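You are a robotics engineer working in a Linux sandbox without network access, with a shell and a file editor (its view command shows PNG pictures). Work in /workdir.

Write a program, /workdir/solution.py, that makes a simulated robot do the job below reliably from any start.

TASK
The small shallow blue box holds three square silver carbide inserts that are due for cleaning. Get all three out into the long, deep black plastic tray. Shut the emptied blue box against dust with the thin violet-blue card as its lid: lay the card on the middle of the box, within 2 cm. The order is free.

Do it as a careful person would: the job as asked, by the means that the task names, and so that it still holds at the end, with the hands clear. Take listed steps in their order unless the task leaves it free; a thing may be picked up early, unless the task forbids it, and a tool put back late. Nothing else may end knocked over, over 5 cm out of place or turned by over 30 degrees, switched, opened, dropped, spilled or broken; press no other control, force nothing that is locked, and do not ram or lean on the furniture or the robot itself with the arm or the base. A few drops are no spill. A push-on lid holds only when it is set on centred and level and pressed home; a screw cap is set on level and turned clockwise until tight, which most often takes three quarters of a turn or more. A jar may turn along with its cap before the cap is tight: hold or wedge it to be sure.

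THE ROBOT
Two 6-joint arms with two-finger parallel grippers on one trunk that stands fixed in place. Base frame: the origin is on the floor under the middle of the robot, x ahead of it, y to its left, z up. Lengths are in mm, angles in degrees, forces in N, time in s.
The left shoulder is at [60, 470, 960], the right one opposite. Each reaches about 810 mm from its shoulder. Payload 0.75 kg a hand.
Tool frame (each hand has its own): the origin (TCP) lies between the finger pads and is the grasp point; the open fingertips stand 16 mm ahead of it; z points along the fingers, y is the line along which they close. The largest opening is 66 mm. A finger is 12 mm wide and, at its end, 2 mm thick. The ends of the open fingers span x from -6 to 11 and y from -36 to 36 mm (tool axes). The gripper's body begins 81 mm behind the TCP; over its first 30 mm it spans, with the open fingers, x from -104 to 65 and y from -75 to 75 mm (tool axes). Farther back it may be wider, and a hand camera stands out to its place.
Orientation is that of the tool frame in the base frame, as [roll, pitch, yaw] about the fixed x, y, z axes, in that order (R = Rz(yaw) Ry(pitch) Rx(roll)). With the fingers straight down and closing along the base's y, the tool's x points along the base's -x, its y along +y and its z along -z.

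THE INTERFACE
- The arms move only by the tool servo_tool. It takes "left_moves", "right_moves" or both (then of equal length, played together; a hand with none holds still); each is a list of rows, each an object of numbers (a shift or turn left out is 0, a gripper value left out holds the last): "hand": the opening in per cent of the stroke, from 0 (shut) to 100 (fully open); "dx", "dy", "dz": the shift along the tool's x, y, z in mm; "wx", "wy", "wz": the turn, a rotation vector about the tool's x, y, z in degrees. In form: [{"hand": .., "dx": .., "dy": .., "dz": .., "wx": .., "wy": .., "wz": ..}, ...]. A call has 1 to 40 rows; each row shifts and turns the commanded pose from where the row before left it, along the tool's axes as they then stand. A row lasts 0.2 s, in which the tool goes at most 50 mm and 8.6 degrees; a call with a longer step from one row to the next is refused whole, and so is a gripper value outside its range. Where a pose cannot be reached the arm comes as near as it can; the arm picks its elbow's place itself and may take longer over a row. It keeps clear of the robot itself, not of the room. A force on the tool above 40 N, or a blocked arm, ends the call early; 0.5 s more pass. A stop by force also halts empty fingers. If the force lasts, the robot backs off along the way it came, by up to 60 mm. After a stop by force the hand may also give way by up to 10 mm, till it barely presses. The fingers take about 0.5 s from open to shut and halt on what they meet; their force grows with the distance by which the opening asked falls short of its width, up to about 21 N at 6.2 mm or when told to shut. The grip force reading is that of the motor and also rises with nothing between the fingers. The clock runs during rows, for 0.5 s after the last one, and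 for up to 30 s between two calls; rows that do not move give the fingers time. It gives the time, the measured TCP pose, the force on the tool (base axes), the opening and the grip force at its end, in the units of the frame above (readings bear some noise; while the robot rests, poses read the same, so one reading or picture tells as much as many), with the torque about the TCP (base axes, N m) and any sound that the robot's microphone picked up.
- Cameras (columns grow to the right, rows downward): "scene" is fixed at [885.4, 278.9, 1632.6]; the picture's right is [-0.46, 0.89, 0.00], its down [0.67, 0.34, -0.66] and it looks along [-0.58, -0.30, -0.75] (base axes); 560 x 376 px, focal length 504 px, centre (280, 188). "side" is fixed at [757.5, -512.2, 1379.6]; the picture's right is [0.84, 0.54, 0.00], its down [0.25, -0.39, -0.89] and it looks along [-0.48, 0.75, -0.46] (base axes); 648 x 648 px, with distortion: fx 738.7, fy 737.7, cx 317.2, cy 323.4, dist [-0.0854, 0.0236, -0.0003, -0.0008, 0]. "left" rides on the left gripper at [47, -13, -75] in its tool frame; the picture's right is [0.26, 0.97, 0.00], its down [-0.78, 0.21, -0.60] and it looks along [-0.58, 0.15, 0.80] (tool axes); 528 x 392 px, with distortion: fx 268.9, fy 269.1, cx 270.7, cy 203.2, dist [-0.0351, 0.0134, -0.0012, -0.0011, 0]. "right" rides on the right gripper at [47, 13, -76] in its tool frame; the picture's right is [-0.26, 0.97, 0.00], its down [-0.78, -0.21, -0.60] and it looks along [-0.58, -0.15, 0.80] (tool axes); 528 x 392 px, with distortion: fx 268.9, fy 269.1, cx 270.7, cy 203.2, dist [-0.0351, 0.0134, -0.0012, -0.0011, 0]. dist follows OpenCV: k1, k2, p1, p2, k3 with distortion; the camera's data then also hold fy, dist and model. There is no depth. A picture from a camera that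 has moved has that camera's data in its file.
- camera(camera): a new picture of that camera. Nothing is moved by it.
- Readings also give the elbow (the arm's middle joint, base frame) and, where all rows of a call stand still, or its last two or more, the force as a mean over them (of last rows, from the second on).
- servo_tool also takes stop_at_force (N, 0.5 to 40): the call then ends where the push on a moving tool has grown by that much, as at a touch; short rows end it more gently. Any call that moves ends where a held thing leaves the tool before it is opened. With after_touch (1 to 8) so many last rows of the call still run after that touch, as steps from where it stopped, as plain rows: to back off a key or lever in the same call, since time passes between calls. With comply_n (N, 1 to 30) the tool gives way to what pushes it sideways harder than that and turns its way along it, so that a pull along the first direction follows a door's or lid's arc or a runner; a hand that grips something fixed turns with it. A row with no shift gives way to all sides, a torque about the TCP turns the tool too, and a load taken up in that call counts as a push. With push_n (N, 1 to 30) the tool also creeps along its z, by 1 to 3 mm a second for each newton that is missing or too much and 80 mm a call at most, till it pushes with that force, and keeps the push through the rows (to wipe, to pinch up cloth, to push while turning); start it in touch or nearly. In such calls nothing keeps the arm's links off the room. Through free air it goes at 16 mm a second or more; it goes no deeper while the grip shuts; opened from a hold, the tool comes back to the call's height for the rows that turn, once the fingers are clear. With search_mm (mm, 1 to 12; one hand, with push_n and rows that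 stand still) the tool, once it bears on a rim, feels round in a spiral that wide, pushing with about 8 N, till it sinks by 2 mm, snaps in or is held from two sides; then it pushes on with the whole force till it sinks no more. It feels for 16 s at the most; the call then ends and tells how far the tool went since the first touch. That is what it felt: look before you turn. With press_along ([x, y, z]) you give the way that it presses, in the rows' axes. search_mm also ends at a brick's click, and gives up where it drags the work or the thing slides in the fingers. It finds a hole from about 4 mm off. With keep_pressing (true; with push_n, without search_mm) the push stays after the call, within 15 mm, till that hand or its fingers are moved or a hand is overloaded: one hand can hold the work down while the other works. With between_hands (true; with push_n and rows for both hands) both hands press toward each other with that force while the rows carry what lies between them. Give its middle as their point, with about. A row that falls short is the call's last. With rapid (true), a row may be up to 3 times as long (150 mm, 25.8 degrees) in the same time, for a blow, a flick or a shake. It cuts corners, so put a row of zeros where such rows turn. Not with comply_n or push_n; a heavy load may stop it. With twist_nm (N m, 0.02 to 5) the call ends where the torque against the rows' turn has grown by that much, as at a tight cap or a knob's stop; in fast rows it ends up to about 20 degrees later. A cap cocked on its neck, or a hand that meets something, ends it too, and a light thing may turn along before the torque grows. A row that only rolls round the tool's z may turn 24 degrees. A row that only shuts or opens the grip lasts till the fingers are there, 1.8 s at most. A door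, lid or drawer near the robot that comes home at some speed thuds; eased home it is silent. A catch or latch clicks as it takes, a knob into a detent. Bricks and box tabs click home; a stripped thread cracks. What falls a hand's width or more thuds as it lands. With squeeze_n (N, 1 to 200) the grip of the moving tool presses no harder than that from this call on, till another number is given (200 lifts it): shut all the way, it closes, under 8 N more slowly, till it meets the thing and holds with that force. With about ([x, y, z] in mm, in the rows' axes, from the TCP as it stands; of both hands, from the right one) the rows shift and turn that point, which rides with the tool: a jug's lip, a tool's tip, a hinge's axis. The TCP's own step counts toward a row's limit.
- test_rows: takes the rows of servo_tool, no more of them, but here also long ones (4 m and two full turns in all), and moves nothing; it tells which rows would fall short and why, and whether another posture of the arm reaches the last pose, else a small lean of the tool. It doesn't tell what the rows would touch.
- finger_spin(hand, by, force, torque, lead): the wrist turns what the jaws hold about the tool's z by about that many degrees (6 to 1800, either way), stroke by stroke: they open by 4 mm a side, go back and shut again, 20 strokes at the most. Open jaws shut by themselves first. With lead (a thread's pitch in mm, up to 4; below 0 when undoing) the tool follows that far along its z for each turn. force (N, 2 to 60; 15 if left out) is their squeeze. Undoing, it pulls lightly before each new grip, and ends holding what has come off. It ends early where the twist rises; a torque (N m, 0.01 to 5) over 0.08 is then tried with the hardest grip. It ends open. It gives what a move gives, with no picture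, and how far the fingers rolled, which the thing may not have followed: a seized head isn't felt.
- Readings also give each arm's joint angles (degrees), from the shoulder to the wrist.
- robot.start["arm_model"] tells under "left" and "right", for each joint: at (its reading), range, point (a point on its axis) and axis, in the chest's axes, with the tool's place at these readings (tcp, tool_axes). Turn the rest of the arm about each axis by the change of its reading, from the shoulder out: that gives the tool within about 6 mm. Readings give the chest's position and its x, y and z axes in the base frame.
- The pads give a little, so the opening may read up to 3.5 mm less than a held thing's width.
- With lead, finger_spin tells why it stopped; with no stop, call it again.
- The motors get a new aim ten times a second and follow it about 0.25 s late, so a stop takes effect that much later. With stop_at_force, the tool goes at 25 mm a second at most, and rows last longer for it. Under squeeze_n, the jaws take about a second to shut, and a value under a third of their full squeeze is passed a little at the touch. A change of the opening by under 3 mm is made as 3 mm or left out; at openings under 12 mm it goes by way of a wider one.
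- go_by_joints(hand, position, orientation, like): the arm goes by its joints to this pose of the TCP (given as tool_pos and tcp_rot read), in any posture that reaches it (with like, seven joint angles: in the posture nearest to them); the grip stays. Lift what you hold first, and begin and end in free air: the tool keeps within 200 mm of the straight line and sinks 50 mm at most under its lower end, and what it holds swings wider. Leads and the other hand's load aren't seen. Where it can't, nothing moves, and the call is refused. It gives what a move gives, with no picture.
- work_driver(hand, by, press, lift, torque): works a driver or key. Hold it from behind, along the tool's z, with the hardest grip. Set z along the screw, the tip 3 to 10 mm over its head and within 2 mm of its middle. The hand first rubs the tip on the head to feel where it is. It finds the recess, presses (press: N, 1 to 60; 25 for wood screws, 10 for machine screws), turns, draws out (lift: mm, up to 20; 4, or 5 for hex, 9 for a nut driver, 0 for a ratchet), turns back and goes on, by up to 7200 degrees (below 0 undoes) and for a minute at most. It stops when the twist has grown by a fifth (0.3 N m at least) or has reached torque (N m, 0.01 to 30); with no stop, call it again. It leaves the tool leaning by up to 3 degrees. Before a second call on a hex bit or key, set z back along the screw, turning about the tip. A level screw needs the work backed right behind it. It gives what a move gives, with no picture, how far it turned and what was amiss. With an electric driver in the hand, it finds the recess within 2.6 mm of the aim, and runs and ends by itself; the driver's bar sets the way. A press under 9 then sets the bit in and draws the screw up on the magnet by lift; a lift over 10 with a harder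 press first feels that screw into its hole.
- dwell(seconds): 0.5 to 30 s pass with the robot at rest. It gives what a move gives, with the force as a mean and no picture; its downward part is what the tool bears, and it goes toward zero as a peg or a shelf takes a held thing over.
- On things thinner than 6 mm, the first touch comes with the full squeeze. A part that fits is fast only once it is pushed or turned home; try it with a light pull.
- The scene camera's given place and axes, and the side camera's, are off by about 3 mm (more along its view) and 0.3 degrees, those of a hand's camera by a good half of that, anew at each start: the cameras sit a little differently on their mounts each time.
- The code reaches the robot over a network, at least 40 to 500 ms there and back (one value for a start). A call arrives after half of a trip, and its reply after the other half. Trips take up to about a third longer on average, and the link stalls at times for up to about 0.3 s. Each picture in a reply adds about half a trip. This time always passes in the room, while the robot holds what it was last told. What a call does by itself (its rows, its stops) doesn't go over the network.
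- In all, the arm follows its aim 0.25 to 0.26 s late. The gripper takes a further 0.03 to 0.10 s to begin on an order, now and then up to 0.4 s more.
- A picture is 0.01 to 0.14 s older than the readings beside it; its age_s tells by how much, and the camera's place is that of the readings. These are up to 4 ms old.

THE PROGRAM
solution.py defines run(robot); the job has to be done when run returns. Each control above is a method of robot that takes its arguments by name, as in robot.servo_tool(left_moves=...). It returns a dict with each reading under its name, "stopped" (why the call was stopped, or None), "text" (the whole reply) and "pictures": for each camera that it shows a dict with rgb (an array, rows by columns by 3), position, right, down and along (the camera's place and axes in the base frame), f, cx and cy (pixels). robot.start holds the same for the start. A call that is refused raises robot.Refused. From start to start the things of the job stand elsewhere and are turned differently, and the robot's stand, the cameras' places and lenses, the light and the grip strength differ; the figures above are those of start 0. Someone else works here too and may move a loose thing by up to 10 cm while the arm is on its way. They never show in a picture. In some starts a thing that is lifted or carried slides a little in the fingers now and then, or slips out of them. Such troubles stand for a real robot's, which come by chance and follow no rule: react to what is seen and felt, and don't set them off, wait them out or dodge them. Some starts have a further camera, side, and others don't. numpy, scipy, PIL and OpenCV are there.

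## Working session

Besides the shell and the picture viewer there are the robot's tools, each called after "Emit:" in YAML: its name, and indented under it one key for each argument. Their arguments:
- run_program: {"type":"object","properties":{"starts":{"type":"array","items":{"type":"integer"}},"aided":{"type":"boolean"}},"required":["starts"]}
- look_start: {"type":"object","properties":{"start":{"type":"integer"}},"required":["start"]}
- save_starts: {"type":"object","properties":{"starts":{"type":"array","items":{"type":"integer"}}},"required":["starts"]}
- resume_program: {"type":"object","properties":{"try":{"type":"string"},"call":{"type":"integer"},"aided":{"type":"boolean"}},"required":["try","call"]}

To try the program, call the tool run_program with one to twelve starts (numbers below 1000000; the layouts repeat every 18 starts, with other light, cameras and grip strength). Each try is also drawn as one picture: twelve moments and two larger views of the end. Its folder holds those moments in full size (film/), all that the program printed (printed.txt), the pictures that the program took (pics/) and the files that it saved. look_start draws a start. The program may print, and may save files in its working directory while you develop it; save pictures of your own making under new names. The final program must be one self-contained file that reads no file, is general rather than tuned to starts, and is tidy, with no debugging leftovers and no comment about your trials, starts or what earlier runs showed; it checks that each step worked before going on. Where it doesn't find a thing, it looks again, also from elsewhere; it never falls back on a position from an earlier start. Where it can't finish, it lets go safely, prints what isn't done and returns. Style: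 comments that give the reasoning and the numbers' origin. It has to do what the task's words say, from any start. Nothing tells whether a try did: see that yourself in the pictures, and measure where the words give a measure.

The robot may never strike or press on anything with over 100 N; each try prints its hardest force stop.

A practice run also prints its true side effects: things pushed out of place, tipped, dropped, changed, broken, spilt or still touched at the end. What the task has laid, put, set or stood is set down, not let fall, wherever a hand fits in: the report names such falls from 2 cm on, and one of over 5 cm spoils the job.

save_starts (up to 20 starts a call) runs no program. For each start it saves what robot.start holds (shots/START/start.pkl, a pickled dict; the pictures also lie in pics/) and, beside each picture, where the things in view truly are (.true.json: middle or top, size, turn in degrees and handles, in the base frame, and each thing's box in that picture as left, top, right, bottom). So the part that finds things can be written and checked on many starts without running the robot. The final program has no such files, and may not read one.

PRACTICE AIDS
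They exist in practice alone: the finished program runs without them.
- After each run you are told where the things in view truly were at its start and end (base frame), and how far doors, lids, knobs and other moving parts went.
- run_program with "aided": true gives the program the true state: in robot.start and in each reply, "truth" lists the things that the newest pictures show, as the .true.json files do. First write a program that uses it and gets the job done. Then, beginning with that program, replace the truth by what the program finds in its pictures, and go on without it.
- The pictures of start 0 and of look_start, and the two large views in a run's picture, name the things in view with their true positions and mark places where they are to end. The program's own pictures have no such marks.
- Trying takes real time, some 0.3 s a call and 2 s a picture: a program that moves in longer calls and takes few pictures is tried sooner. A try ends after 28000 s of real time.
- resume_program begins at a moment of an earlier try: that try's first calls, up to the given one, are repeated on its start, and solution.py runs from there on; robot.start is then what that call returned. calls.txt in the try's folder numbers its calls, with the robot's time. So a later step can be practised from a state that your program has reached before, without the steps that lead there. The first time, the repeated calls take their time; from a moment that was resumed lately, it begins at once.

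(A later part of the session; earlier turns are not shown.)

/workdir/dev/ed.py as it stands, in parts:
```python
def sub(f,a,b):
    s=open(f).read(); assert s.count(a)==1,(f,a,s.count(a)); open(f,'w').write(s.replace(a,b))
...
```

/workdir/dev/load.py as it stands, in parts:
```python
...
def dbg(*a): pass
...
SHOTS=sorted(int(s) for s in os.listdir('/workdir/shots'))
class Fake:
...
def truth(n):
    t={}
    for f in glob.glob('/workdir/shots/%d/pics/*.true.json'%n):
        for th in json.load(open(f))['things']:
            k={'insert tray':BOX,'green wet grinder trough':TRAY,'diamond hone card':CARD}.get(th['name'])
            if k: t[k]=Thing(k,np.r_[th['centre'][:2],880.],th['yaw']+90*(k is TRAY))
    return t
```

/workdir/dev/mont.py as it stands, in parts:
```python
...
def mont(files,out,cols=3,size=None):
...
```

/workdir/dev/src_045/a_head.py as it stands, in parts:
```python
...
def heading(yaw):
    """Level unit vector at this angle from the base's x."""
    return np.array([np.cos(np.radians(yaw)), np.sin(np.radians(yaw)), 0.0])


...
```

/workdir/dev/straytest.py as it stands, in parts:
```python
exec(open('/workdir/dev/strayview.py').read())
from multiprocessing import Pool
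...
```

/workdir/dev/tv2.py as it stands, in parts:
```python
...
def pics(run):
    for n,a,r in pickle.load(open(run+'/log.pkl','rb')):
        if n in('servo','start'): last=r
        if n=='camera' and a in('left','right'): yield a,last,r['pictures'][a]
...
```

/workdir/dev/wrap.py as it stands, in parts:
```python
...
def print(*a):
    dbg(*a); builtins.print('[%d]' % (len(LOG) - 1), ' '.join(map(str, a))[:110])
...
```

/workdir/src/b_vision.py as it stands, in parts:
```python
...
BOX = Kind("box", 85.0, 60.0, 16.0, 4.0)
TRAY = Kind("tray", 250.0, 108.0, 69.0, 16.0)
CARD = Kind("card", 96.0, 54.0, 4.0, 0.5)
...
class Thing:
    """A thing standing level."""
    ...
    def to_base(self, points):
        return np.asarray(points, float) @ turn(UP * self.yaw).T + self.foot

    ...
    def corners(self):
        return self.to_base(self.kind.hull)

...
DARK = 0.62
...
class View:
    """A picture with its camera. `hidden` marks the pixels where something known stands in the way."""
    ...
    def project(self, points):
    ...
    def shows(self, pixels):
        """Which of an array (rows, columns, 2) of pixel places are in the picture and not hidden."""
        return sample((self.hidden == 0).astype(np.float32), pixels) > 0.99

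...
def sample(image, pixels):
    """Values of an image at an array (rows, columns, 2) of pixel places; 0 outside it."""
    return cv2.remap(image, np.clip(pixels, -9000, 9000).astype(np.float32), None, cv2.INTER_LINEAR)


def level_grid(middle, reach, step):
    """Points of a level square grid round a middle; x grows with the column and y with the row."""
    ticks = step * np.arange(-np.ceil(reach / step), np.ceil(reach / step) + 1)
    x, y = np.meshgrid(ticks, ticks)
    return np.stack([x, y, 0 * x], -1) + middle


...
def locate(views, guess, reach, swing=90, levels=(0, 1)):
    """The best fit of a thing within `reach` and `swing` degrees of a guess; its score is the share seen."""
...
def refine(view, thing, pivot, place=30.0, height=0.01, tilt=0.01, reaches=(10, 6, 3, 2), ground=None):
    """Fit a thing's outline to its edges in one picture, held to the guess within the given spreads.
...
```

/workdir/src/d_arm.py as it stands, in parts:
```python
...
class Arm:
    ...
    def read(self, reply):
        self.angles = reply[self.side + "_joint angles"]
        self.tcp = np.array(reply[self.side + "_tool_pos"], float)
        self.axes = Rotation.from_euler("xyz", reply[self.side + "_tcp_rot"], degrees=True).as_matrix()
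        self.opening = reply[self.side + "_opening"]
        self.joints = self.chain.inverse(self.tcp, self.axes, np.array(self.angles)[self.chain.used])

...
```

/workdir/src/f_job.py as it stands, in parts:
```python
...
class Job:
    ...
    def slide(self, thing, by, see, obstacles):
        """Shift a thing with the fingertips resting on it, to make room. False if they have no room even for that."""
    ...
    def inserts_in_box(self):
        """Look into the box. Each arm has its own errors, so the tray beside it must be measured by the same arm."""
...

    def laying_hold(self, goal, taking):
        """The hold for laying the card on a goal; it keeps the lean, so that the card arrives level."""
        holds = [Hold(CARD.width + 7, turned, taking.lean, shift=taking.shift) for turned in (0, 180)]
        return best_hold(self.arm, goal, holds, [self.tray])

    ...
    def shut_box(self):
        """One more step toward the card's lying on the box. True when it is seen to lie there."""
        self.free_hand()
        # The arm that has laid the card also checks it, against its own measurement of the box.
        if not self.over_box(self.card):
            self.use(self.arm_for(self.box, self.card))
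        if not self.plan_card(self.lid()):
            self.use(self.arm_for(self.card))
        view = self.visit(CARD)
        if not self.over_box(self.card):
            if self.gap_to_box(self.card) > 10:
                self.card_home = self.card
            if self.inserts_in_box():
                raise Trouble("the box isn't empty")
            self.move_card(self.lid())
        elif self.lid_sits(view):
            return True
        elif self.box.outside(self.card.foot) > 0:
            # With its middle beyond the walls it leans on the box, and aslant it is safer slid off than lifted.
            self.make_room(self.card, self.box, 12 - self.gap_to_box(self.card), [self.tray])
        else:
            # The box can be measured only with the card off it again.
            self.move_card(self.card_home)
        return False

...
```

View /tmp/m.png

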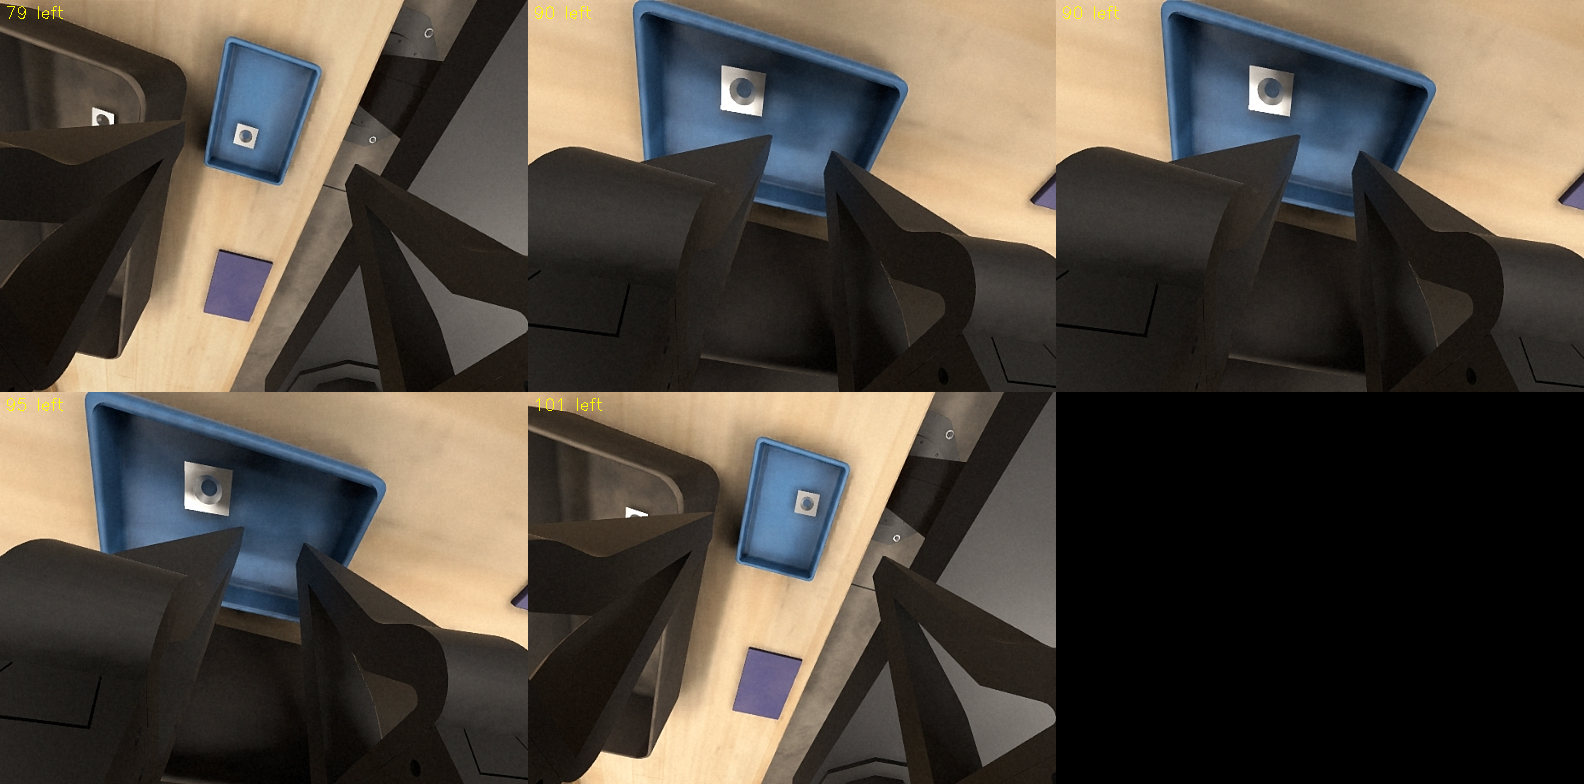

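```bash
cd /workdir && cat > dev/pics.py <<'EOF'
# pics.py run call call ... : montage of the program's pictures at these call numbers (works without a log)
import sys,glob,cv2,numpy as np
sys.path.insert(0,'/workdir/dev'); from mont import mont
fs=sorted(glob.glob(sys.argv[1]+'/pics/*.png')); ims=[]
num=lambda f:int(f.split('/')[-1].split('_')[0])
for a in sys.argv[2:]:
    f=min(fs,key=lambda f:abs(num(f)-int(a))); im=cv2.imread(f); cv2.putText(im,f.split('/')[-1],(5,18),0,0.55,(0,255,255),1); ims.append(im)
mont(ims,'/tmp/m.png',min(3,len(ims)),(392,528))
EOF
python dev/pics.py runs/046_start101 174 195 200 210 225 286 296 313 323
```

```text
(no output)
```

View /tmp/m.png

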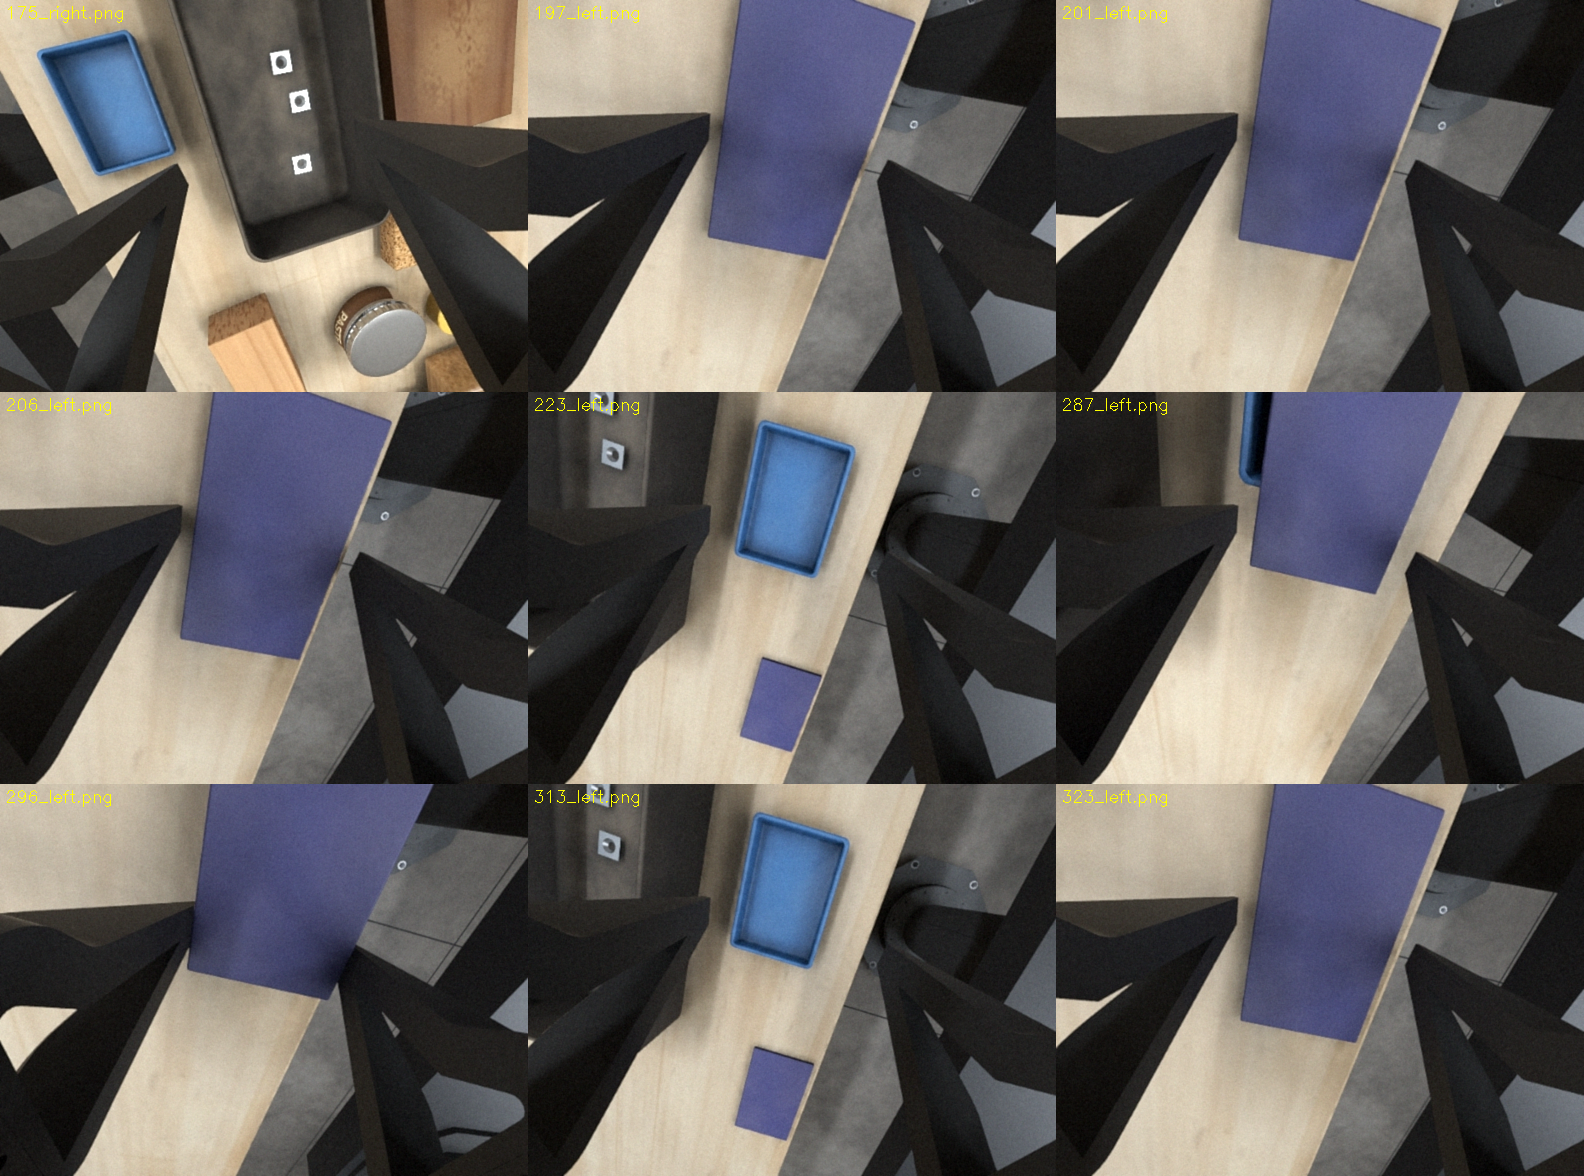

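```bash
cd /workdir && cat dev/wrap.py; cat dev/resume.py; cat dev/load.py | head -40; grep -c "card isn't in the fingers" runs/0[3-4]*/printed.txt | grep -v ':0'; python - <<'EOF'
import json,glob
for s in range(18):
    for n in range(200,300):
        if n%18==s and glob.glob(f'shots/{n}/pics/*scene.true.json'):
            t=json.load(open(glob.glob(f'shots/{n}/pics/*scene.true.json')[0]))
            if s==0: print(str(t)[:400])
            L=t if isinstance(t,list) else t.get('things',t)
            print(s,n,[(x['name'][:12],x.get('middle'),x.get('turn',x.get('turned'))) for x in L if x['name'] in('diamond hone card','insert tray','green wet grinder trough')])
            break
EOF
```

```text
# ---- development wrapper
import pickle, traceback
np.set_printoptions(suppress=True, linewidth=200, precision=1)
LOG = []
class Spy:
    def __init__(self, robot):
        self._r = robot; self.start = robot.start; self.Refused = robot.Refused; LOG.append(('start', None, robot.start))
    def __getattr__(self, name):
        f = getattr(self._r, name)
        def call(**k):
            r = f(**k)
            LOG.append(('servo', (k.get('left_moves') or k.get('right_moves'), k), r) if name == 'servo_tool' else (name, k.get('camera'), r))
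            if r.get('stopped'): dbg('   STOPPED', len(LOG) - 1, r['stopped'])
            snd = [l for l in r['text'].split('\n') if 'sound' in l or 'heard' in l]
            if snd: print('   SOUND', len(LOG) - 1, snd)
            return r
        return call
import builtins
DBG = []
def dbg(*a): DBG.append('[%d] ' % (len(LOG) - 1) + ' '.join(map(str, a)))
def print(*a):
    dbg(*a); builtins.print('[%d]' % (len(LOG) - 1), ' '.join(map(str, a))[:110])
_run = run
def run(robot):
    try:
        _run(Spy(robot))
    finally:
        open('dbg.txt', 'w').write('\n'.join(DBG) + '\n')
        pickle.dump(LOG, open('log.pkl', 'wb'))


# ---- practice only: carry on from a moment of an earlier try
class Resumed:
    def __init__(self, robot):
        self._r = robot; self.Refused = robot.Refused
        self.start = dict(robot.servo_tool(left_moves=[{'dx': 0.0}])); self.start.setdefault('arm_model', MODEL)
        self.start['pictures'] = dict.fromkeys(CAMS)
    def __getattr__(self, name): return getattr(self._r, name)

def run(robot):
    J = Job(Resumed(robot))
    for a in J.arms: a.rebase()
    J.arm = min(J.arms, key=lambda a: a.tcp[2]); J.rise(); J.park(); J.arm = None
    if NO_CARD: J.shut_box = lambda: True
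    print('undone', J.do())
NO_CARD = False
import sys,glob,json,pickle,os,numpy as np,cv2
sys.path.insert(0,'/workdir/dev'); from mont import mont
def dbg(*a): pass
for n in 'a_head b_vision c_finger d_arm e_plan f_job'.split(): exec(compile(open('/workdir/src/%s.py'%n).read(),n,'exec'))
SHOTS=sorted(int(s) for s in os.listdir('/workdir/shots'))
class Fake:
    def __init__(s,n): s.start=pickle.load(open('/workdir/shots/%d/start.pkl'%n,'rb'))
    def camera(s,camera): return s.start
def truth(n):
    t={}
    for f in glob.glob('/workdir/shots/%d/pics/*.true.json'%n):
        for th in json.load(open(f))['things']:
            k={'insert tray':BOX,'green wet grinder trough':TRAY,'diamond hone card':CARD}.get(th['name'])
            if k: t[k]=Thing(k,np.r_[th['centre'][:2],880.],th['yaw']+90*(k is TRAY))
    return t
runs/046_start101/printed.txt:6
{'time_s': 0.0, 'things': [{'name': 'carbide insert', 'centre': [440.0, 6.0, 885.0], 'size': [15.0, 15.0, 2.0], 'yaw': -90.0, 'tilt': 0, 'foot_top_z': [884.0, 886.0], 'box': [247, 239, 258, 248]}, {'name': 'green wet grinder trough', 'centre': [560.0, 30.0, 914.0], 'size': [108.0, 250.0, 69.0], 'yaw': 0.0, 'tilt': 0, 'foot_top_z': [880.0, 949.0], 'box': [152, 243, 326, 363]}, {'name': 'carbide ins
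0 216 [('green wet gr', None, None), ('diamond hone', None, None), ('insert tray', None, None)]
1 217 [('green wet gr', None, None), ('diamond hone', None, None), ('insert tray', None, None)]
2 200 [('green wet gr', None, None), ('diamond hone', None, None), ('insert tray', None, None)]
3 201 [('green wet gr', None, None), ('diamond hone', None, None), ('insert tray', None, None)]
4 202 [('green wet gr', None, None), ('diamond hone', None, None), ('insert tray', None, None)]
5 203 [('green wet gr', None, None), ('diamond hone', None, None), ('insert tray', None, None)]
6 204 [('green wet gr', None, None), ('diamond hone', None, None), ('insert tray', None, None)]
7 205 [('green wet gr', None, None), ('diamond hone', None, None), ('insert tray', None, None)]
8 206 [('green wet gr', None, None), ('diamond hone', None, None), ('insert tray', None, None)]
9 207 [('green wet gr', None, None), ('diamond hone', None, None), ('insert tray', None, None)]
10 208 [('green wet gr', None, None), ('diamond hone', None, None), ('insert tray', None, None)]
11 209 [('green wet gr', None, None), ('diamond hone', None, None), ('insert tray', None, None)]
12 210 [('green wet gr', None, None), ('diamond hone', None, None), ('insert tray', None, None)]
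13 211 [('green wet gr', None, None), ('diamond hone', None, None), ('insert tray', None, None)]
14 212 [('green wet gr', None, None), ('diamond hone', None, None), ('insert tray', None, None)]
15 213 [('green wet gr', None, None), ('diamond hone', None, None), ('insert tray', None, None)]
16 214 [('green wet gr', None, None), ('diamond hone', None, None), ('insert tray', None, None)]
17 215 [('green wet gr', None, None), ('diamond hone', None, None), ('insert tray', None, None)]
```

```bash
cd /workdir && python - <<'EOF'
exec(open('dev/load.py').read())
np.set_printoptions(suppress=True,precision=0,linewidth=200)
for s in range(18):
    ns=[n for n in SHOTS if n%18==s][:3]
    for n in ns[:2]:
        t=truth(n)
        # bench's front edge from the scene camera: first bright x at the card's y
        v=View(Fake(n).start['pictures']['scene'])
        xs=np.arange(200,450,1.0); 
        if CARD not in t: continue
        pts=np.stack([xs,0*xs+t[CARD].foot[1]+(80 if t[CARD].foot[1]>t[BOX].foot[1] else -80),0*xs+880],-1)[None]
        val=sample(v.smooth.max(2),v.project(pts))[0]/v.bright
        e=xs[np.argmax(val>0.62)]
        print(s,n,'card',t[CARD].foot[:2],round(t[CARD].yaw),'box',t[BOX].foot[:2],round(t[BOX].yaw),'tray',t[TRAY].foot[:2],'edge',e,'card-edge',round(t[CARD].corners()[:,0].min()-e), 'box-edge',round(t[BOX].corners()[:,0].min()-e))
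EOF
```

```text
0 0 card [528. 228.] -90 box [440.  30.] -90 tray [560.  30.] edge 374.0 card-edge 127 box-edge 36
0 18 card [528. 228.] -90 box [440.  30.] -90 tray [560.  30.] edge 371.0 card-edge 130 box-edge 39
1 1 card [415. 254.] -90 box [340.  30.] -90 tray [460.  30.] edge 278.0 card-edge 110 box-edge 32
1 19 card [415. 254.] -90 box [340.  30.] -90 tray [460.  30.] edge 217.0 card-edge 171 box-edge 93
2 2 card [249.  -2.] -90 box [ 290. -120.] -90 tray [ 410. -120.] edge 207.0 card-edge 15 box-edge 53
2 20 card [249.  -2.] -90 box [ 290. -120.] -90 tray [ 410. -120.] edge 200.0 card-edge 22 box-edge 60
3 3 card [455. 177.] -90 box [390. -20.] -90 tray [518. -24.] edge 328.0 card-edge 100 box-edge 32
3 21 card [455. 177.] -90 box [390. -20.] -90 tray [518. -24.] edge 319.0 card-edge 109 box-edge 41
4 4 card [316. 207.] -90 box [340.  30.] -90 tray [451. 133.] edge 210.0 card-edge 79 box-edge 100
4 22 card [316. 207.] -90 box [340.  30.] -90 tray [451. 133.] edge 201.0 card-edge 88 box-edge 109
5 5 card [457. 178.] -90 box [440.  30.] -90 tray [562. 111.] edge 379.0 card-edge 51 box-edge 31
5 23 card [457. 178.] -90 box [440.  30.] -90 tray [562. 111.] edge 373.0 card-edge 57 box-edge 37
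6 6 card [515. 173.] -90 box [390. -20.] -90 tray [510. -20.] edge 311.0 card-edge 177 box-edge 49
6 24 card [515. 173.] -90 box [390. -20.] -90 tray [510. -20.] edge 326.0 card-edge 162 box-edge 34
7 7 card [369. 154.] -90 box [340. -70.] -90 tray [460. -70.] edge 275.0 card-edge 67 box-edge 35
7 25 card [369. 154.] -90 box [340. -70.] -90 tray [460. -70.] edge 267.0 card-edge 75 box-edge 43
8 8 card [328. 175.] -90 box [340. -20.] -90 tray [448. -39.] edge 273.0 card-edge 28 box-edge 37
8 26 card [328. 175.] -90 box [340. -20.] -90 tray [448. -39.] edge 283.0 card-edge 18 box-edge 27
9 9 card [481. 255.] -90 box [390.  30.] -90 tray [510.  30.] edge 326.0 card-edge 128 box-edge 34
9 27 card [481. 255.] -90 box [390.  30.] -90 tray [510.  30.] edge 324.0 card-edge 130 box-edge 36
10 10 card [382. 107.] -90 box [390. -20.] -90 tray [510. -20.] edge 327.0 card-edge 28 box-edge 33
10 28 card [382. 107.] -90 box [390. -20.] -90 tray [510. -20.] edge 326.0 card-edge 29 box-edge 34
11 11 card [355. 151.] -90 box [390. -20.] -90 tray [510. -20.] edge 332.0 card-edge -4 box-edge 28
11 29 card [355. 151.] -90 box [390. -20.] -90 tray [510. -20.] edge 318.0 card-edge 10 box-edge 42
12 12 card [537. 118.] -90 box [390. -70.] -90 tray [510. -70.] edge 326.0 card-edge 184 box-edge 34
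12 30 card [537. 118.] -90 box [390. -70.] -90 tray [510. -70.] edge 320.0 card-edge 190 box-edge 40
13 13 card [399. 181.] -90 box [390.  30.] -90 tray [510.  43.] edge 327.0 card-edge 45 box-edge 33
13 31 card [399. 181.] -90 box [390.  30.] -90 tray [510.  43.] edge 320.0 card-edge 52 box-edge 40
14 14 card [303. 252.] -90 box [340.  30.] -90 tray [461.  58.] edge 204.0 card-edge 72 box-edge 106
14 32 card [303. 252.] -90 box [340.  30.] -90 tray [461.  58.] edge 278.0 card-edge -2 box-edge 32
15 15 card [521. 232.] -90 box [390.  30.] -90 tray [510.  30.] edge 320.0 card-edge 174 box-edge 40
15 33 card [521. 232.] -90 box [390.  30.] -90 tray [510.  30.] edge 311.0 card-edge 183 box-edge 49
16 16 card [553. 179.] -90 box [440. -20.] -90 tray [560. -20.] edge 405.0 card-edge 121 box-edge 5
16 34 card [553. 179.] -90 box [440. -20.] -90 tray [560. -20.] edge 377.0 card-edge 149 box-edge 33
17 17 card [515. 198.] -90 box [390. -20.] -90 tray [490. -13.] edge 325.0 card-edge 163 box-edge 35
17 35 card [515. 198.] -90 box [390. -20.] -90 tray [490. -13.] edge 326.0 card-edge 162 box-edge 34
```

```bash
cd /workdir && grep -n "card" runs/045_start212/dbg.txt | head -20; ls -d runs/04[0-5]* runs/03[2-9]* | wc -l; cat dev/slips.py | head -30
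```

```text
3:[4] survey card at (304.2, 252.0, 880.0), turned -90.0 0.83
138:[109]     fit card at (303.2, 255.9, 878.9), turned -90.9 0.89/1.00 [-0.1 -2.1  0. ]
140:[111] card plan (hold(op 64 turn 0 lean 0 roll 0 shift [0. 0.] up 0 cost 0.2 short 0.0 None), hold(op 61 turn 0 lean 0 roll 0 shift [0. 0.] up 0 cost 0.0 short 0.0 None))
141:[111] take card at (303.2, 255.9, 878.9), turned -90.9 hold(op 64 turn 0 lean 0 roll 0 shift [0. 0.] up 0 cost 0.2 short 0.0 None)
142:[114]     fit card at (302.5, 255.5, 880.3), turned -90.6 0.93/1.00 [ 0.2 -2.   0. ]
144:[117]     fit card at (302.6, 255.8, 880.3), turned -90.5 0.94/1.00 [ 0.  -1.8  0. ]
149:[121]     fit card at (302.8, 255.9, 880.3), turned -90.5 0.92/1.00 [ 0.1 -1.8  0. ]
154:[129]     in hand card at (334.4, 39.3, 910.0), turned -91.4 1.0 vs card at (334.6, 39.8, 910.5), turned -91.4 [0.6 0.3 0. ]
156:[131]     in hand card at (334.2, 39.2, 909.9), turned -91.4 1.0 vs card at (334.3, 39.6, 910.3), turned -91.5 [0.8 0.3 0. ]
162:[142]     at box card at (335.6, 40.3, 899.5), turned -92.2 0.92/0.84 [ 4.  -0.5  0. ]
163:[142] lid card at (335.6, 40.3, 899.5), turned -92.2 box at (334.1, 39.2, 880.8), turned -91.3 0.0
164:[143] The inserts lie in the tray and the card lies on the box.
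56
# slips.py runs... : every carry of an insert: squeeze, opening, whether and where it slipped
import pickle,sys,numpy as np
for d in sys.argv[1:]:
    try: log=pickle.load(open(d+'/log.pkl','rb'))
    except Exception: continue
    out=[]; cur=None
    for i,(n,c,r) in enumerate(log):
        if n!='servo': continue
        rows,k=c; s='left' if 'left_moves' in k else 'right'
        if 'squeeze_n' in k and rows[0].get('hand')==0 and k['squeeze_n']<100:
            cur=dict(i=i,sq=k['squeeze_n'],op=r[s+'_opening'],p=np.array(r[s+'_tool_pos']),t=r['t']); continue
        if cur and r['stopped'] and 'left the tool' in r['stopped']:
            p=np.array(r[s+'_tool_pos'])-cur['p']
            out.append('%g/%.1f SLIP dz%.0f dxy%.0f t%.1f'%(cur['sq'],cur['op'],p[2],np.hypot(*p[:2]),r['t']-cur['t'])); cur=None
        elif cur and rows[0].get('hand'):
            out.append('%g/%.1f'%(cur['sq'],cur['op'])); cur=None
    if any('SLIP' in o for o in out): print(d[5:],' | '.join(out))
```

```bash
cd /workdir && cat > dev/edge.py <<'EOF'
# brightness beside the card's long edges in the view from above it, over logged tries
exec(open('/workdir/dev/load.py').read())
import re
np.set_printoptions(suppress=True,precision=2,linewidth=200)
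rows=[]
for d in sorted(glob.glob('/workdir/runs/0[2-4]*')):
    if not os.path.exists(d+'/dbg.txt') or int(d.split('/')[-1][:3])<24: continue
    txt=open(d+'/dbg.txt').read().split('\n')
    ip=[i for i,l in enumerate(txt) if 'card plan' in l]
    if not ip: continue
    fits=[l for l in txt[:ip[0]] if 'fit card at' in l]
    if not fits: continue
    m=re.match(r'\[(\d+)\].*card at \(([-\d.]+), ([-\d.]+), ([-\d.]+)\), turned ([-\d.]+)',fits[-1])
    i=int(m[1]); card=Thing(CARD,np.array([float(m[k]) for k in(2,3,4)]),float(m[5]))
    try: log=pickle.load(open(d+'/log.pkl','rb'))
    except Exception: continue
    n,c,r=log[i]
    if n!='camera': continue
    v=View(r['pictures'][c]); rough=locate([v],card,60)
    fit,corr=refine(v,rough,v.position,height=8.0,tilt=4.0)
    if fit.score<0.6: continue
    v.axes=corr@v.axes
    out=[]
    for side in (1,-1):
        x,y=np.meshgrid(np.arange(-10,11,2.),side*(27+np.arange(4,10.)))
        px=v.project(fit.to_base(np.stack([x,y,0*x],-1)))
        s=sample(v.smooth.max(2),px)/v.bright
        out.append((round(fit.to_base([0,side*30,0])[0]-fit.foot[0]),np.percentile(s,[10,50,90])))
    out.sort(key=lambda o:o[0])
    st=int(d.split('start')[1])
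    rows.append((st%18,d.split('/')[-1],fit.foot[:2].round(),out[0][1],out[1][1]))
for r in sorted(rows,key=lambda r:min(r[3][1],r[4][1]))[:32]: print(*r)
print(len(rows))
EOF
python dev/edge.py
```

```text
2 042_start200 [243.   7.] [0.18 0.28 0.41] [0.88 0.95 0.98]
2 045_start218 [244.   5.] [0.24 0.3  0.43] [0.85 0.93 0.97]
2 034_start38 [245.   8.] [0.31 0.35 0.43] [0.86 0.94 0.97]
14 032_start32 [302. 257.] [0.39 0.4  0.4 ] [0.83 0.91 0.92]
5 042_start203 [460. 179.] [0.76 0.81 0.83] [0.33 0.4  0.41]
11 025_start29 [356. 149.] [0.36 0.42 0.53] [0.82 0.9  0.91]
5 028_start23 [459. 179.] [0.84 0.89 0.92] [0.35 0.42 0.43]
11 042_start209 [356. 151.] [0.39 0.43 0.58] [0.86 0.94 0.96]
5 032_start41 [456. 176.] [0.79 0.84 0.86] [0.36 0.44 0.45]
11 034_start47 [353. 145.] [0.4  0.44 0.55] [0.85 0.93 0.95]
14 045_start212 [304. 252.] [0.45 0.46 0.47] [0.92 0.98 0.99]
5 045_start221 [453. 182.] [0.83 0.87 0.89] [0.41 0.48 0.48]
13 031_start31 [401. 182.] [0.76 0.79 0.8 ] [0.72 0.75 0.78]
13 034_start49 [396. 181.] [0.75 0.75 0.75] [0.75 0.75 0.75]
13 042_start211 [399. 184.] [0.76 0.76 0.76] [0.72 0.76 0.76]
12 042_start210 [537. 117.] [0.73 0.77 0.77] [0.71 0.76 0.79]
9 031_start27 [480. 253.] [0.77 0.77 0.77] [0.77 0.77 0.77]
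9 030_start27 [481. 253.] [0.77 0.77 0.77] [0.77 0.77 0.77]
12 030_start30 [536. 116.] [0.77 0.78 0.78] [0.76 0.78 0.78]
7 034_start43 [369. 157.] [0.74 0.78 0.8 ] [0.76 0.82 0.83]
5 029_start23 [438. 174.] [0.85 0.9  0.92] [0.77 0.8  0.82]
16 045_start214 [550. 173.] [0.77 0.81 0.81] [0.75 0.81 0.83]
8 032_start44 [332. 172.] [0.77 0.83 0.84] [0.77 0.86 0.87]
6 042_start204 [516. 172.] [0.79 0.83 0.84] [0.8  0.85 0.86]
8 025_start26 [330. 176.] [0.76 0.83 0.85] [0.83 0.9  0.93]
6 044_start204 [516. 171.] [0.79 0.83 0.84] [0.79 0.84 0.84]
4 025_start22 [321. 212.] [0.8  0.85 0.88] [0.83 0.91 0.93]
1 032_start37 [415. 256.] [0.84 0.85 0.86] [0.82 0.85 0.86]
15 045_start213 [525. 234.] [0.82 0.86 0.86] [0.82 0.86 0.86]
9 045_start225 [480. 252.] [0.85 0.86 0.86] [0.84 0.86 0.86]
8 034_start62 [329. 171.] [0.82 0.86 0.88] [0.81 0.88 0.89]
4 034_start58 [321. 211.] [0.8  0.86 0.88] [0.81 0.89 0.91]
72
```

```bash
cd /workdir && cat > /tmp/e.py <<'EOF'
import sys; sys.path.insert(0,'/workdir/dev')
from ed import *
sub(J,'''    def laying_hold(self, goal, taking):
''','''    def at_edge(self, view):
        """Whether the bench ends so near the card that a finger would come down beyond it and catch on its edge."""
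        beside = [self.card.to_base([0, side * (CARD.width / 2 + 7), 0]) for side in (1, -1)]
        pixels = view.project(level_grid(min(beside, key=lambda point: point[0]), 3, 1))
        # The front edge is nearer than the box's middle, and the floor has half the bench's brightness at most.
        dark = sample(view.smooth.max(2), pixels) < DARK * view.bright
        return self.card.foot[0] < self.box.foot[0] and np.mean(dark & view.shows(pixels)) > 0.3

    def laying_hold(self, goal, taking):
''')
sub(J,'''                self.card_home = self.card
            if self.inserts_in_box():
''','''                self.card_home = self.card
            # 15 mm inward, both fingers find the bench under them.
            if self.at_edge(view) and self.slide(self.card, 15 * heading(0), self.see_flat, [self.tray, self.box]):
                return False
            if self.inserts_in_box():
''')
EOF
python /tmp/e.py; grep -n -A22 "def slide" src/f_job.py; ./build.sh dev
```

```text
302:    def slide(self, thing, by, see, obstacles):
303-        """Shift a thing with the fingertips resting on it, to make room. False if they have no room even for that."""
304-        hold = best_hold(self.arm, thing, sliding_holds(thing.kind), obstacles)
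305-        dbg('slide', thing, by, hold)  # DEV
306-        if hold is None or hold.shortfall > 3 or np.linalg.norm(by) < 3:
307-            return False
308-        self.rest_on(thing, hold, see)
309-        # A leaning card sinks as it slides. Aiming 5 mm too deep keeps a few newtons on the tips.
310-        sink = max(thing.foot[2] - self.bench, 0) / 2 * (thing.kind is CARD)
311-        self.arm.drive(self.arm.pose().shifted(by - sink * UP), 20, press=5.0)
312-        self.arm.go(self.arm.pose().approach(25), 5, 40)
313-        return True
314-
315-    def box_play(self, blocker):
316-        """How much farther the box may be slid away from a thing; 0 if the arm's friction would eat that up."""
317-        left = BOX_PLAY - (self.box.foot - self.box_home.foot) @ away_from(blocker, self.box)
318-        return left if left > 5 else 0.0
319-
320-    def make_room(self, thing, blocker, distance, obstacles):
321-        """Slide the box or the card away from what is in the gripper's way."""
322-        if thing.kind is BOX:
323-            distance = min(distance, self.box_play(blocker))
324-        if not self.slide(thing, distance * away_from(blocker, thing), self.see_flat, obstacles):
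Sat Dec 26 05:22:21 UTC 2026
```

Emit:
run_program:
  starts: [101,230,236]

```text
start 101: the program ran to its end; ended at 493 s after 341 calls; force stops 0; side effects: none; picture: runs/047_start101/film.png
truly, at the start (base frame, mm): carbide insert middle [390.0, -44.0, 885.0], turned -90.0 degrees; green wet grinder trough middle [510.0, -20.0, 914.0], turned 0.0 degrees; carbide insert middle [395.0, -5.0, 885.0], turned -90.0 degrees; carbide insert middle [390.0, -20.0, 885.0], turned -90.0 degrees; diamond hone card middle [355.0, 151.0, 882.0], turned -90.0 degrees; insert tray middle [390.0, -20.0, 888.0], turned -90.0 degrees; beech blank middle [424.0, -280.0, 900.0], turned -85.0 degrees; wax tin lid middle [554.0, -300.0, 916.0], turned -90.0 degrees; wax tin middle [554.0, -300.0, 899.0], turned -90.0 degrees; polishing block middle [634.0, 90.0, 896.0], turned -5.0 degrees; sanding block middle [634.0, -200.0, 895.0], turned -5.0 degrees
truly, at the end (base frame, mm): carbide insert middle [523.0, 2.0, 885.0], turned 87.0 degrees; green wet grinder trough middle [500.0, 62.0, 914.0], turned 0.0 degrees; carbide insert middle [499.0, 121.0, 885.0], turned -90.0 degrees; carbide insert middle [508.0, 87.0, 885.0], turned 90.0 degrees; diamond hone card middle [380.0, -25.0, 898.0], turned -91.0 degrees; insert tray middle [379.0, -24.0, 888.0], turned -90.0 degrees; beech blank middle [424.0, -280.0, 900.0], turned -85.0 degrees; wax tin lid middle [554.0, -300.0, 916.0], turned -90.0 degrees; wax tin middle [554.0, -300.0, 899.0], turned -90.0 degrees; worn carbide insert middle [629.0, 420.0, 954.0], turned -108.0 degrees; helical cutterhead middle [629.0, 430.0, 923.0], turned -90.0 degrees; wooden mallet middle [544.0,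 -460.0, 910.0], turned 2.0 degrees
[82] Trying again: a move didn't finish: stopped in row 7 (left hand): the held thing left the tool; the commanded 
[174] Trying again: a move didn't finish: stopped in row 7 (left hand): the held thing left the tool; the commanded 
[210] Trying again: a move didn't finish: stopped in row 6 (left hand): the held thing left the tool; the commanded 
[341] The inserts lie in the tray and the card lies on the box.

start 230: the program ran to its end; ended at 273 s after 183 calls; force stops 0; side effects: none; picture: runs/047_start230/film.png
truly, at the start (base frame, mm): carbide insert middle [340.0, 6.0, 885.0], turned -90.0 degrees; green wet grinder trough middle [461.0, 58.0, 914.0], turned -2.0 degrees; carbide insert middle [345.0, 45.0, 885.0], turned -90.0 degrees; carbide insert middle [340.0, 30.0, 885.0], turned -90.0 degrees; diamond hone card middle [303.0, 252.0, 882.0], turned -90.0 degrees; insert tray middle [340.0, 30.0, 888.0], turned -90.0 degrees; beech blank middle [374.0, -230.0, 900.0], turned -85.0 degrees; wax tin lid middle [504.0, -250.0, 916.0], turned -90.0 degrees; polishing block middle [584.0, 140.0, 896.0], turned -5.0 degrees; wax tin middle [504.0, -250.0, 899.0], turned -90.0 degrees; sanding block middle [584.0, -150.0, 895.0], turned -5.0 degrees; walnut panel middle [609.0, 10.0, 889.0], turned -90.0 degrees; star wrench middle [690.0, 260.0, 889.0], turned -90.0 degrees
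truly, at the end (base frame, mm): carbide insert middle [461.0, 111.0, 885.0], turned -93.0 degrees; green wet grinder trough middle [461.0, 58.0, 914.0], turned -3.0 degrees; carbide insert middle [464.0, 143.0, 885.0], turned -2.0 degrees; carbide insert middle [471.0, 75.0, 885.0], turned -1.0 degrees; diamond hone card middle [344.0, 27.0, 898.0], turned -90.0 degrees; insert tray middle [344.0, 24.0, 888.0], turned -90.0 degrees; beech blank middle [374.0, -230.0, 900.0], turned -85.0 degrees; wax tin lid middle [504.0, -250.0, 916.0], turned -90.0 degrees; wax tin middle [504.0, -250.0, 899.0], turned -90.0 degrees; wooden mallet middle [494.0, -410.0, 910.0], turned 2.0 degrees; helical cutterhead middle [579.0, 480.0, 923.0], turned -90.0 degrees; cutterhead cradle middle [579.0, 470.0, 903.0], turned -90.0 degrees
[54] Trying again: a move didn't finish: stopped in row 4 (left hand): the held thing left the tool; the commanded 
[183] The inserts lie in the tray and the card lies on the box.

start 236: the program ran to its end; ended at 371 s after 248 calls; force stops 0; side effects: none; picture: runs/047_start236/film.png
truly, at the start (base frame, mm): carbide insert middle [290.0, -144.0, 885.0], turned -90.0 degrees; green wet grinder trough middle [410.0, -120.0, 914.0], turned 0.0 degrees; carbide insert middle [295.0, -105.0, 885.0], turned -90.0 degrees; carbide insert middle [290.0, -120.0, 885.0], turned -90.0 degrees; diamond hone card middle [249.0, -2.0, 882.0], turned -90.0 degrees; insert tray middle [290.0, -120.0, 888.0], turned -90.0 degrees; beech blank middle [324.0, -380.0, 900.0], turned -85.0 degrees; wax tin lid middle [454.0, -400.0, 916.0], turned -90.0 degrees; wax tin middle [454.0, -400.0, 899.0], turned -90.0 degrees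; worn carbide insert middle [529.0, 320.0, 954.0], turned -108.0 degrees; insert screw middle [529.0, 320.0, 951.0], turned -90.0 degrees; sanding block middle [534.0, -300.0, 895.0], turned -5.0 degrees; helical cutterhead middle [529.0, 330.0, 923.0], turned -90.0 degrees; waterstone middle [524.0, 610.0, 898.0], turned -90.0 degrees; cutterhead cradle middle [529.0, 320.0, 903.0], turned -90.0 degrees; beeswax puck middle [564.0, -420.0, 891.0], turned -90.0 degrees
truly, at the end (base frame, mm): carbide insert middle [407.0, -137.0, 885.0], turned -90.0 degrees; green wet grinder trough middle [412.0, -120.0, 914.0], turned 0.0 degrees; carbide insert middle [409.0, -75.0, 885.0], turned 179.0 degrees; carbide insert middle [415.0, -101.0, 885.0], turned -89.0 degrees; diamond hone card middle [287.0, -133.0, 898.0], turned -90.0 degrees; insert tray middle [287.0, -130.0, 888.0], turned -88.0 degrees; beech blank middle [324.0, -380.0, 900.0], turned -85.0 degrees; wax tin lid middle [454.0, -400.0, 916.0], turned -90.0 degrees; wax tin middle [454.0, -400.0, 899.0], turned -90.0 degrees; worn carbide insert middle [529.0, 320.0, 954.0], turned -108.0 degrees; insert screw middle [529.0, 320.0, 951.0], turned -90.0 degrees; helical cutterhead middle [529.0, 330.0, 923.0], turned -90.0 degrees; cutterhead cradle middle [529.0, 320.0, 903.0], turned -90.0 degrees; sanding block middle [534.0, -300.0, 895.0], turned -5.0 degrees; wooden mallet middle [444.0, -560.0, 910.0], turned 2.0 degrees; beeswax puck middle [564.0, -420.0, 891.0], turned -90.0 degrees
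[134] Trying again: a move didn't finish: stopped in row 6 (right hand): the held thing left the tool; the commanded
[159] Trying again: a move didn't finish: stopped in row 5 (right hand): the held thing left the tool; the commanded
[201] Trying again: a move didn't finish: stopped in row 6 (right hand): the held thing left the tool; the commanded
[248] The inserts lie in the tray and the card lies on the box.
```

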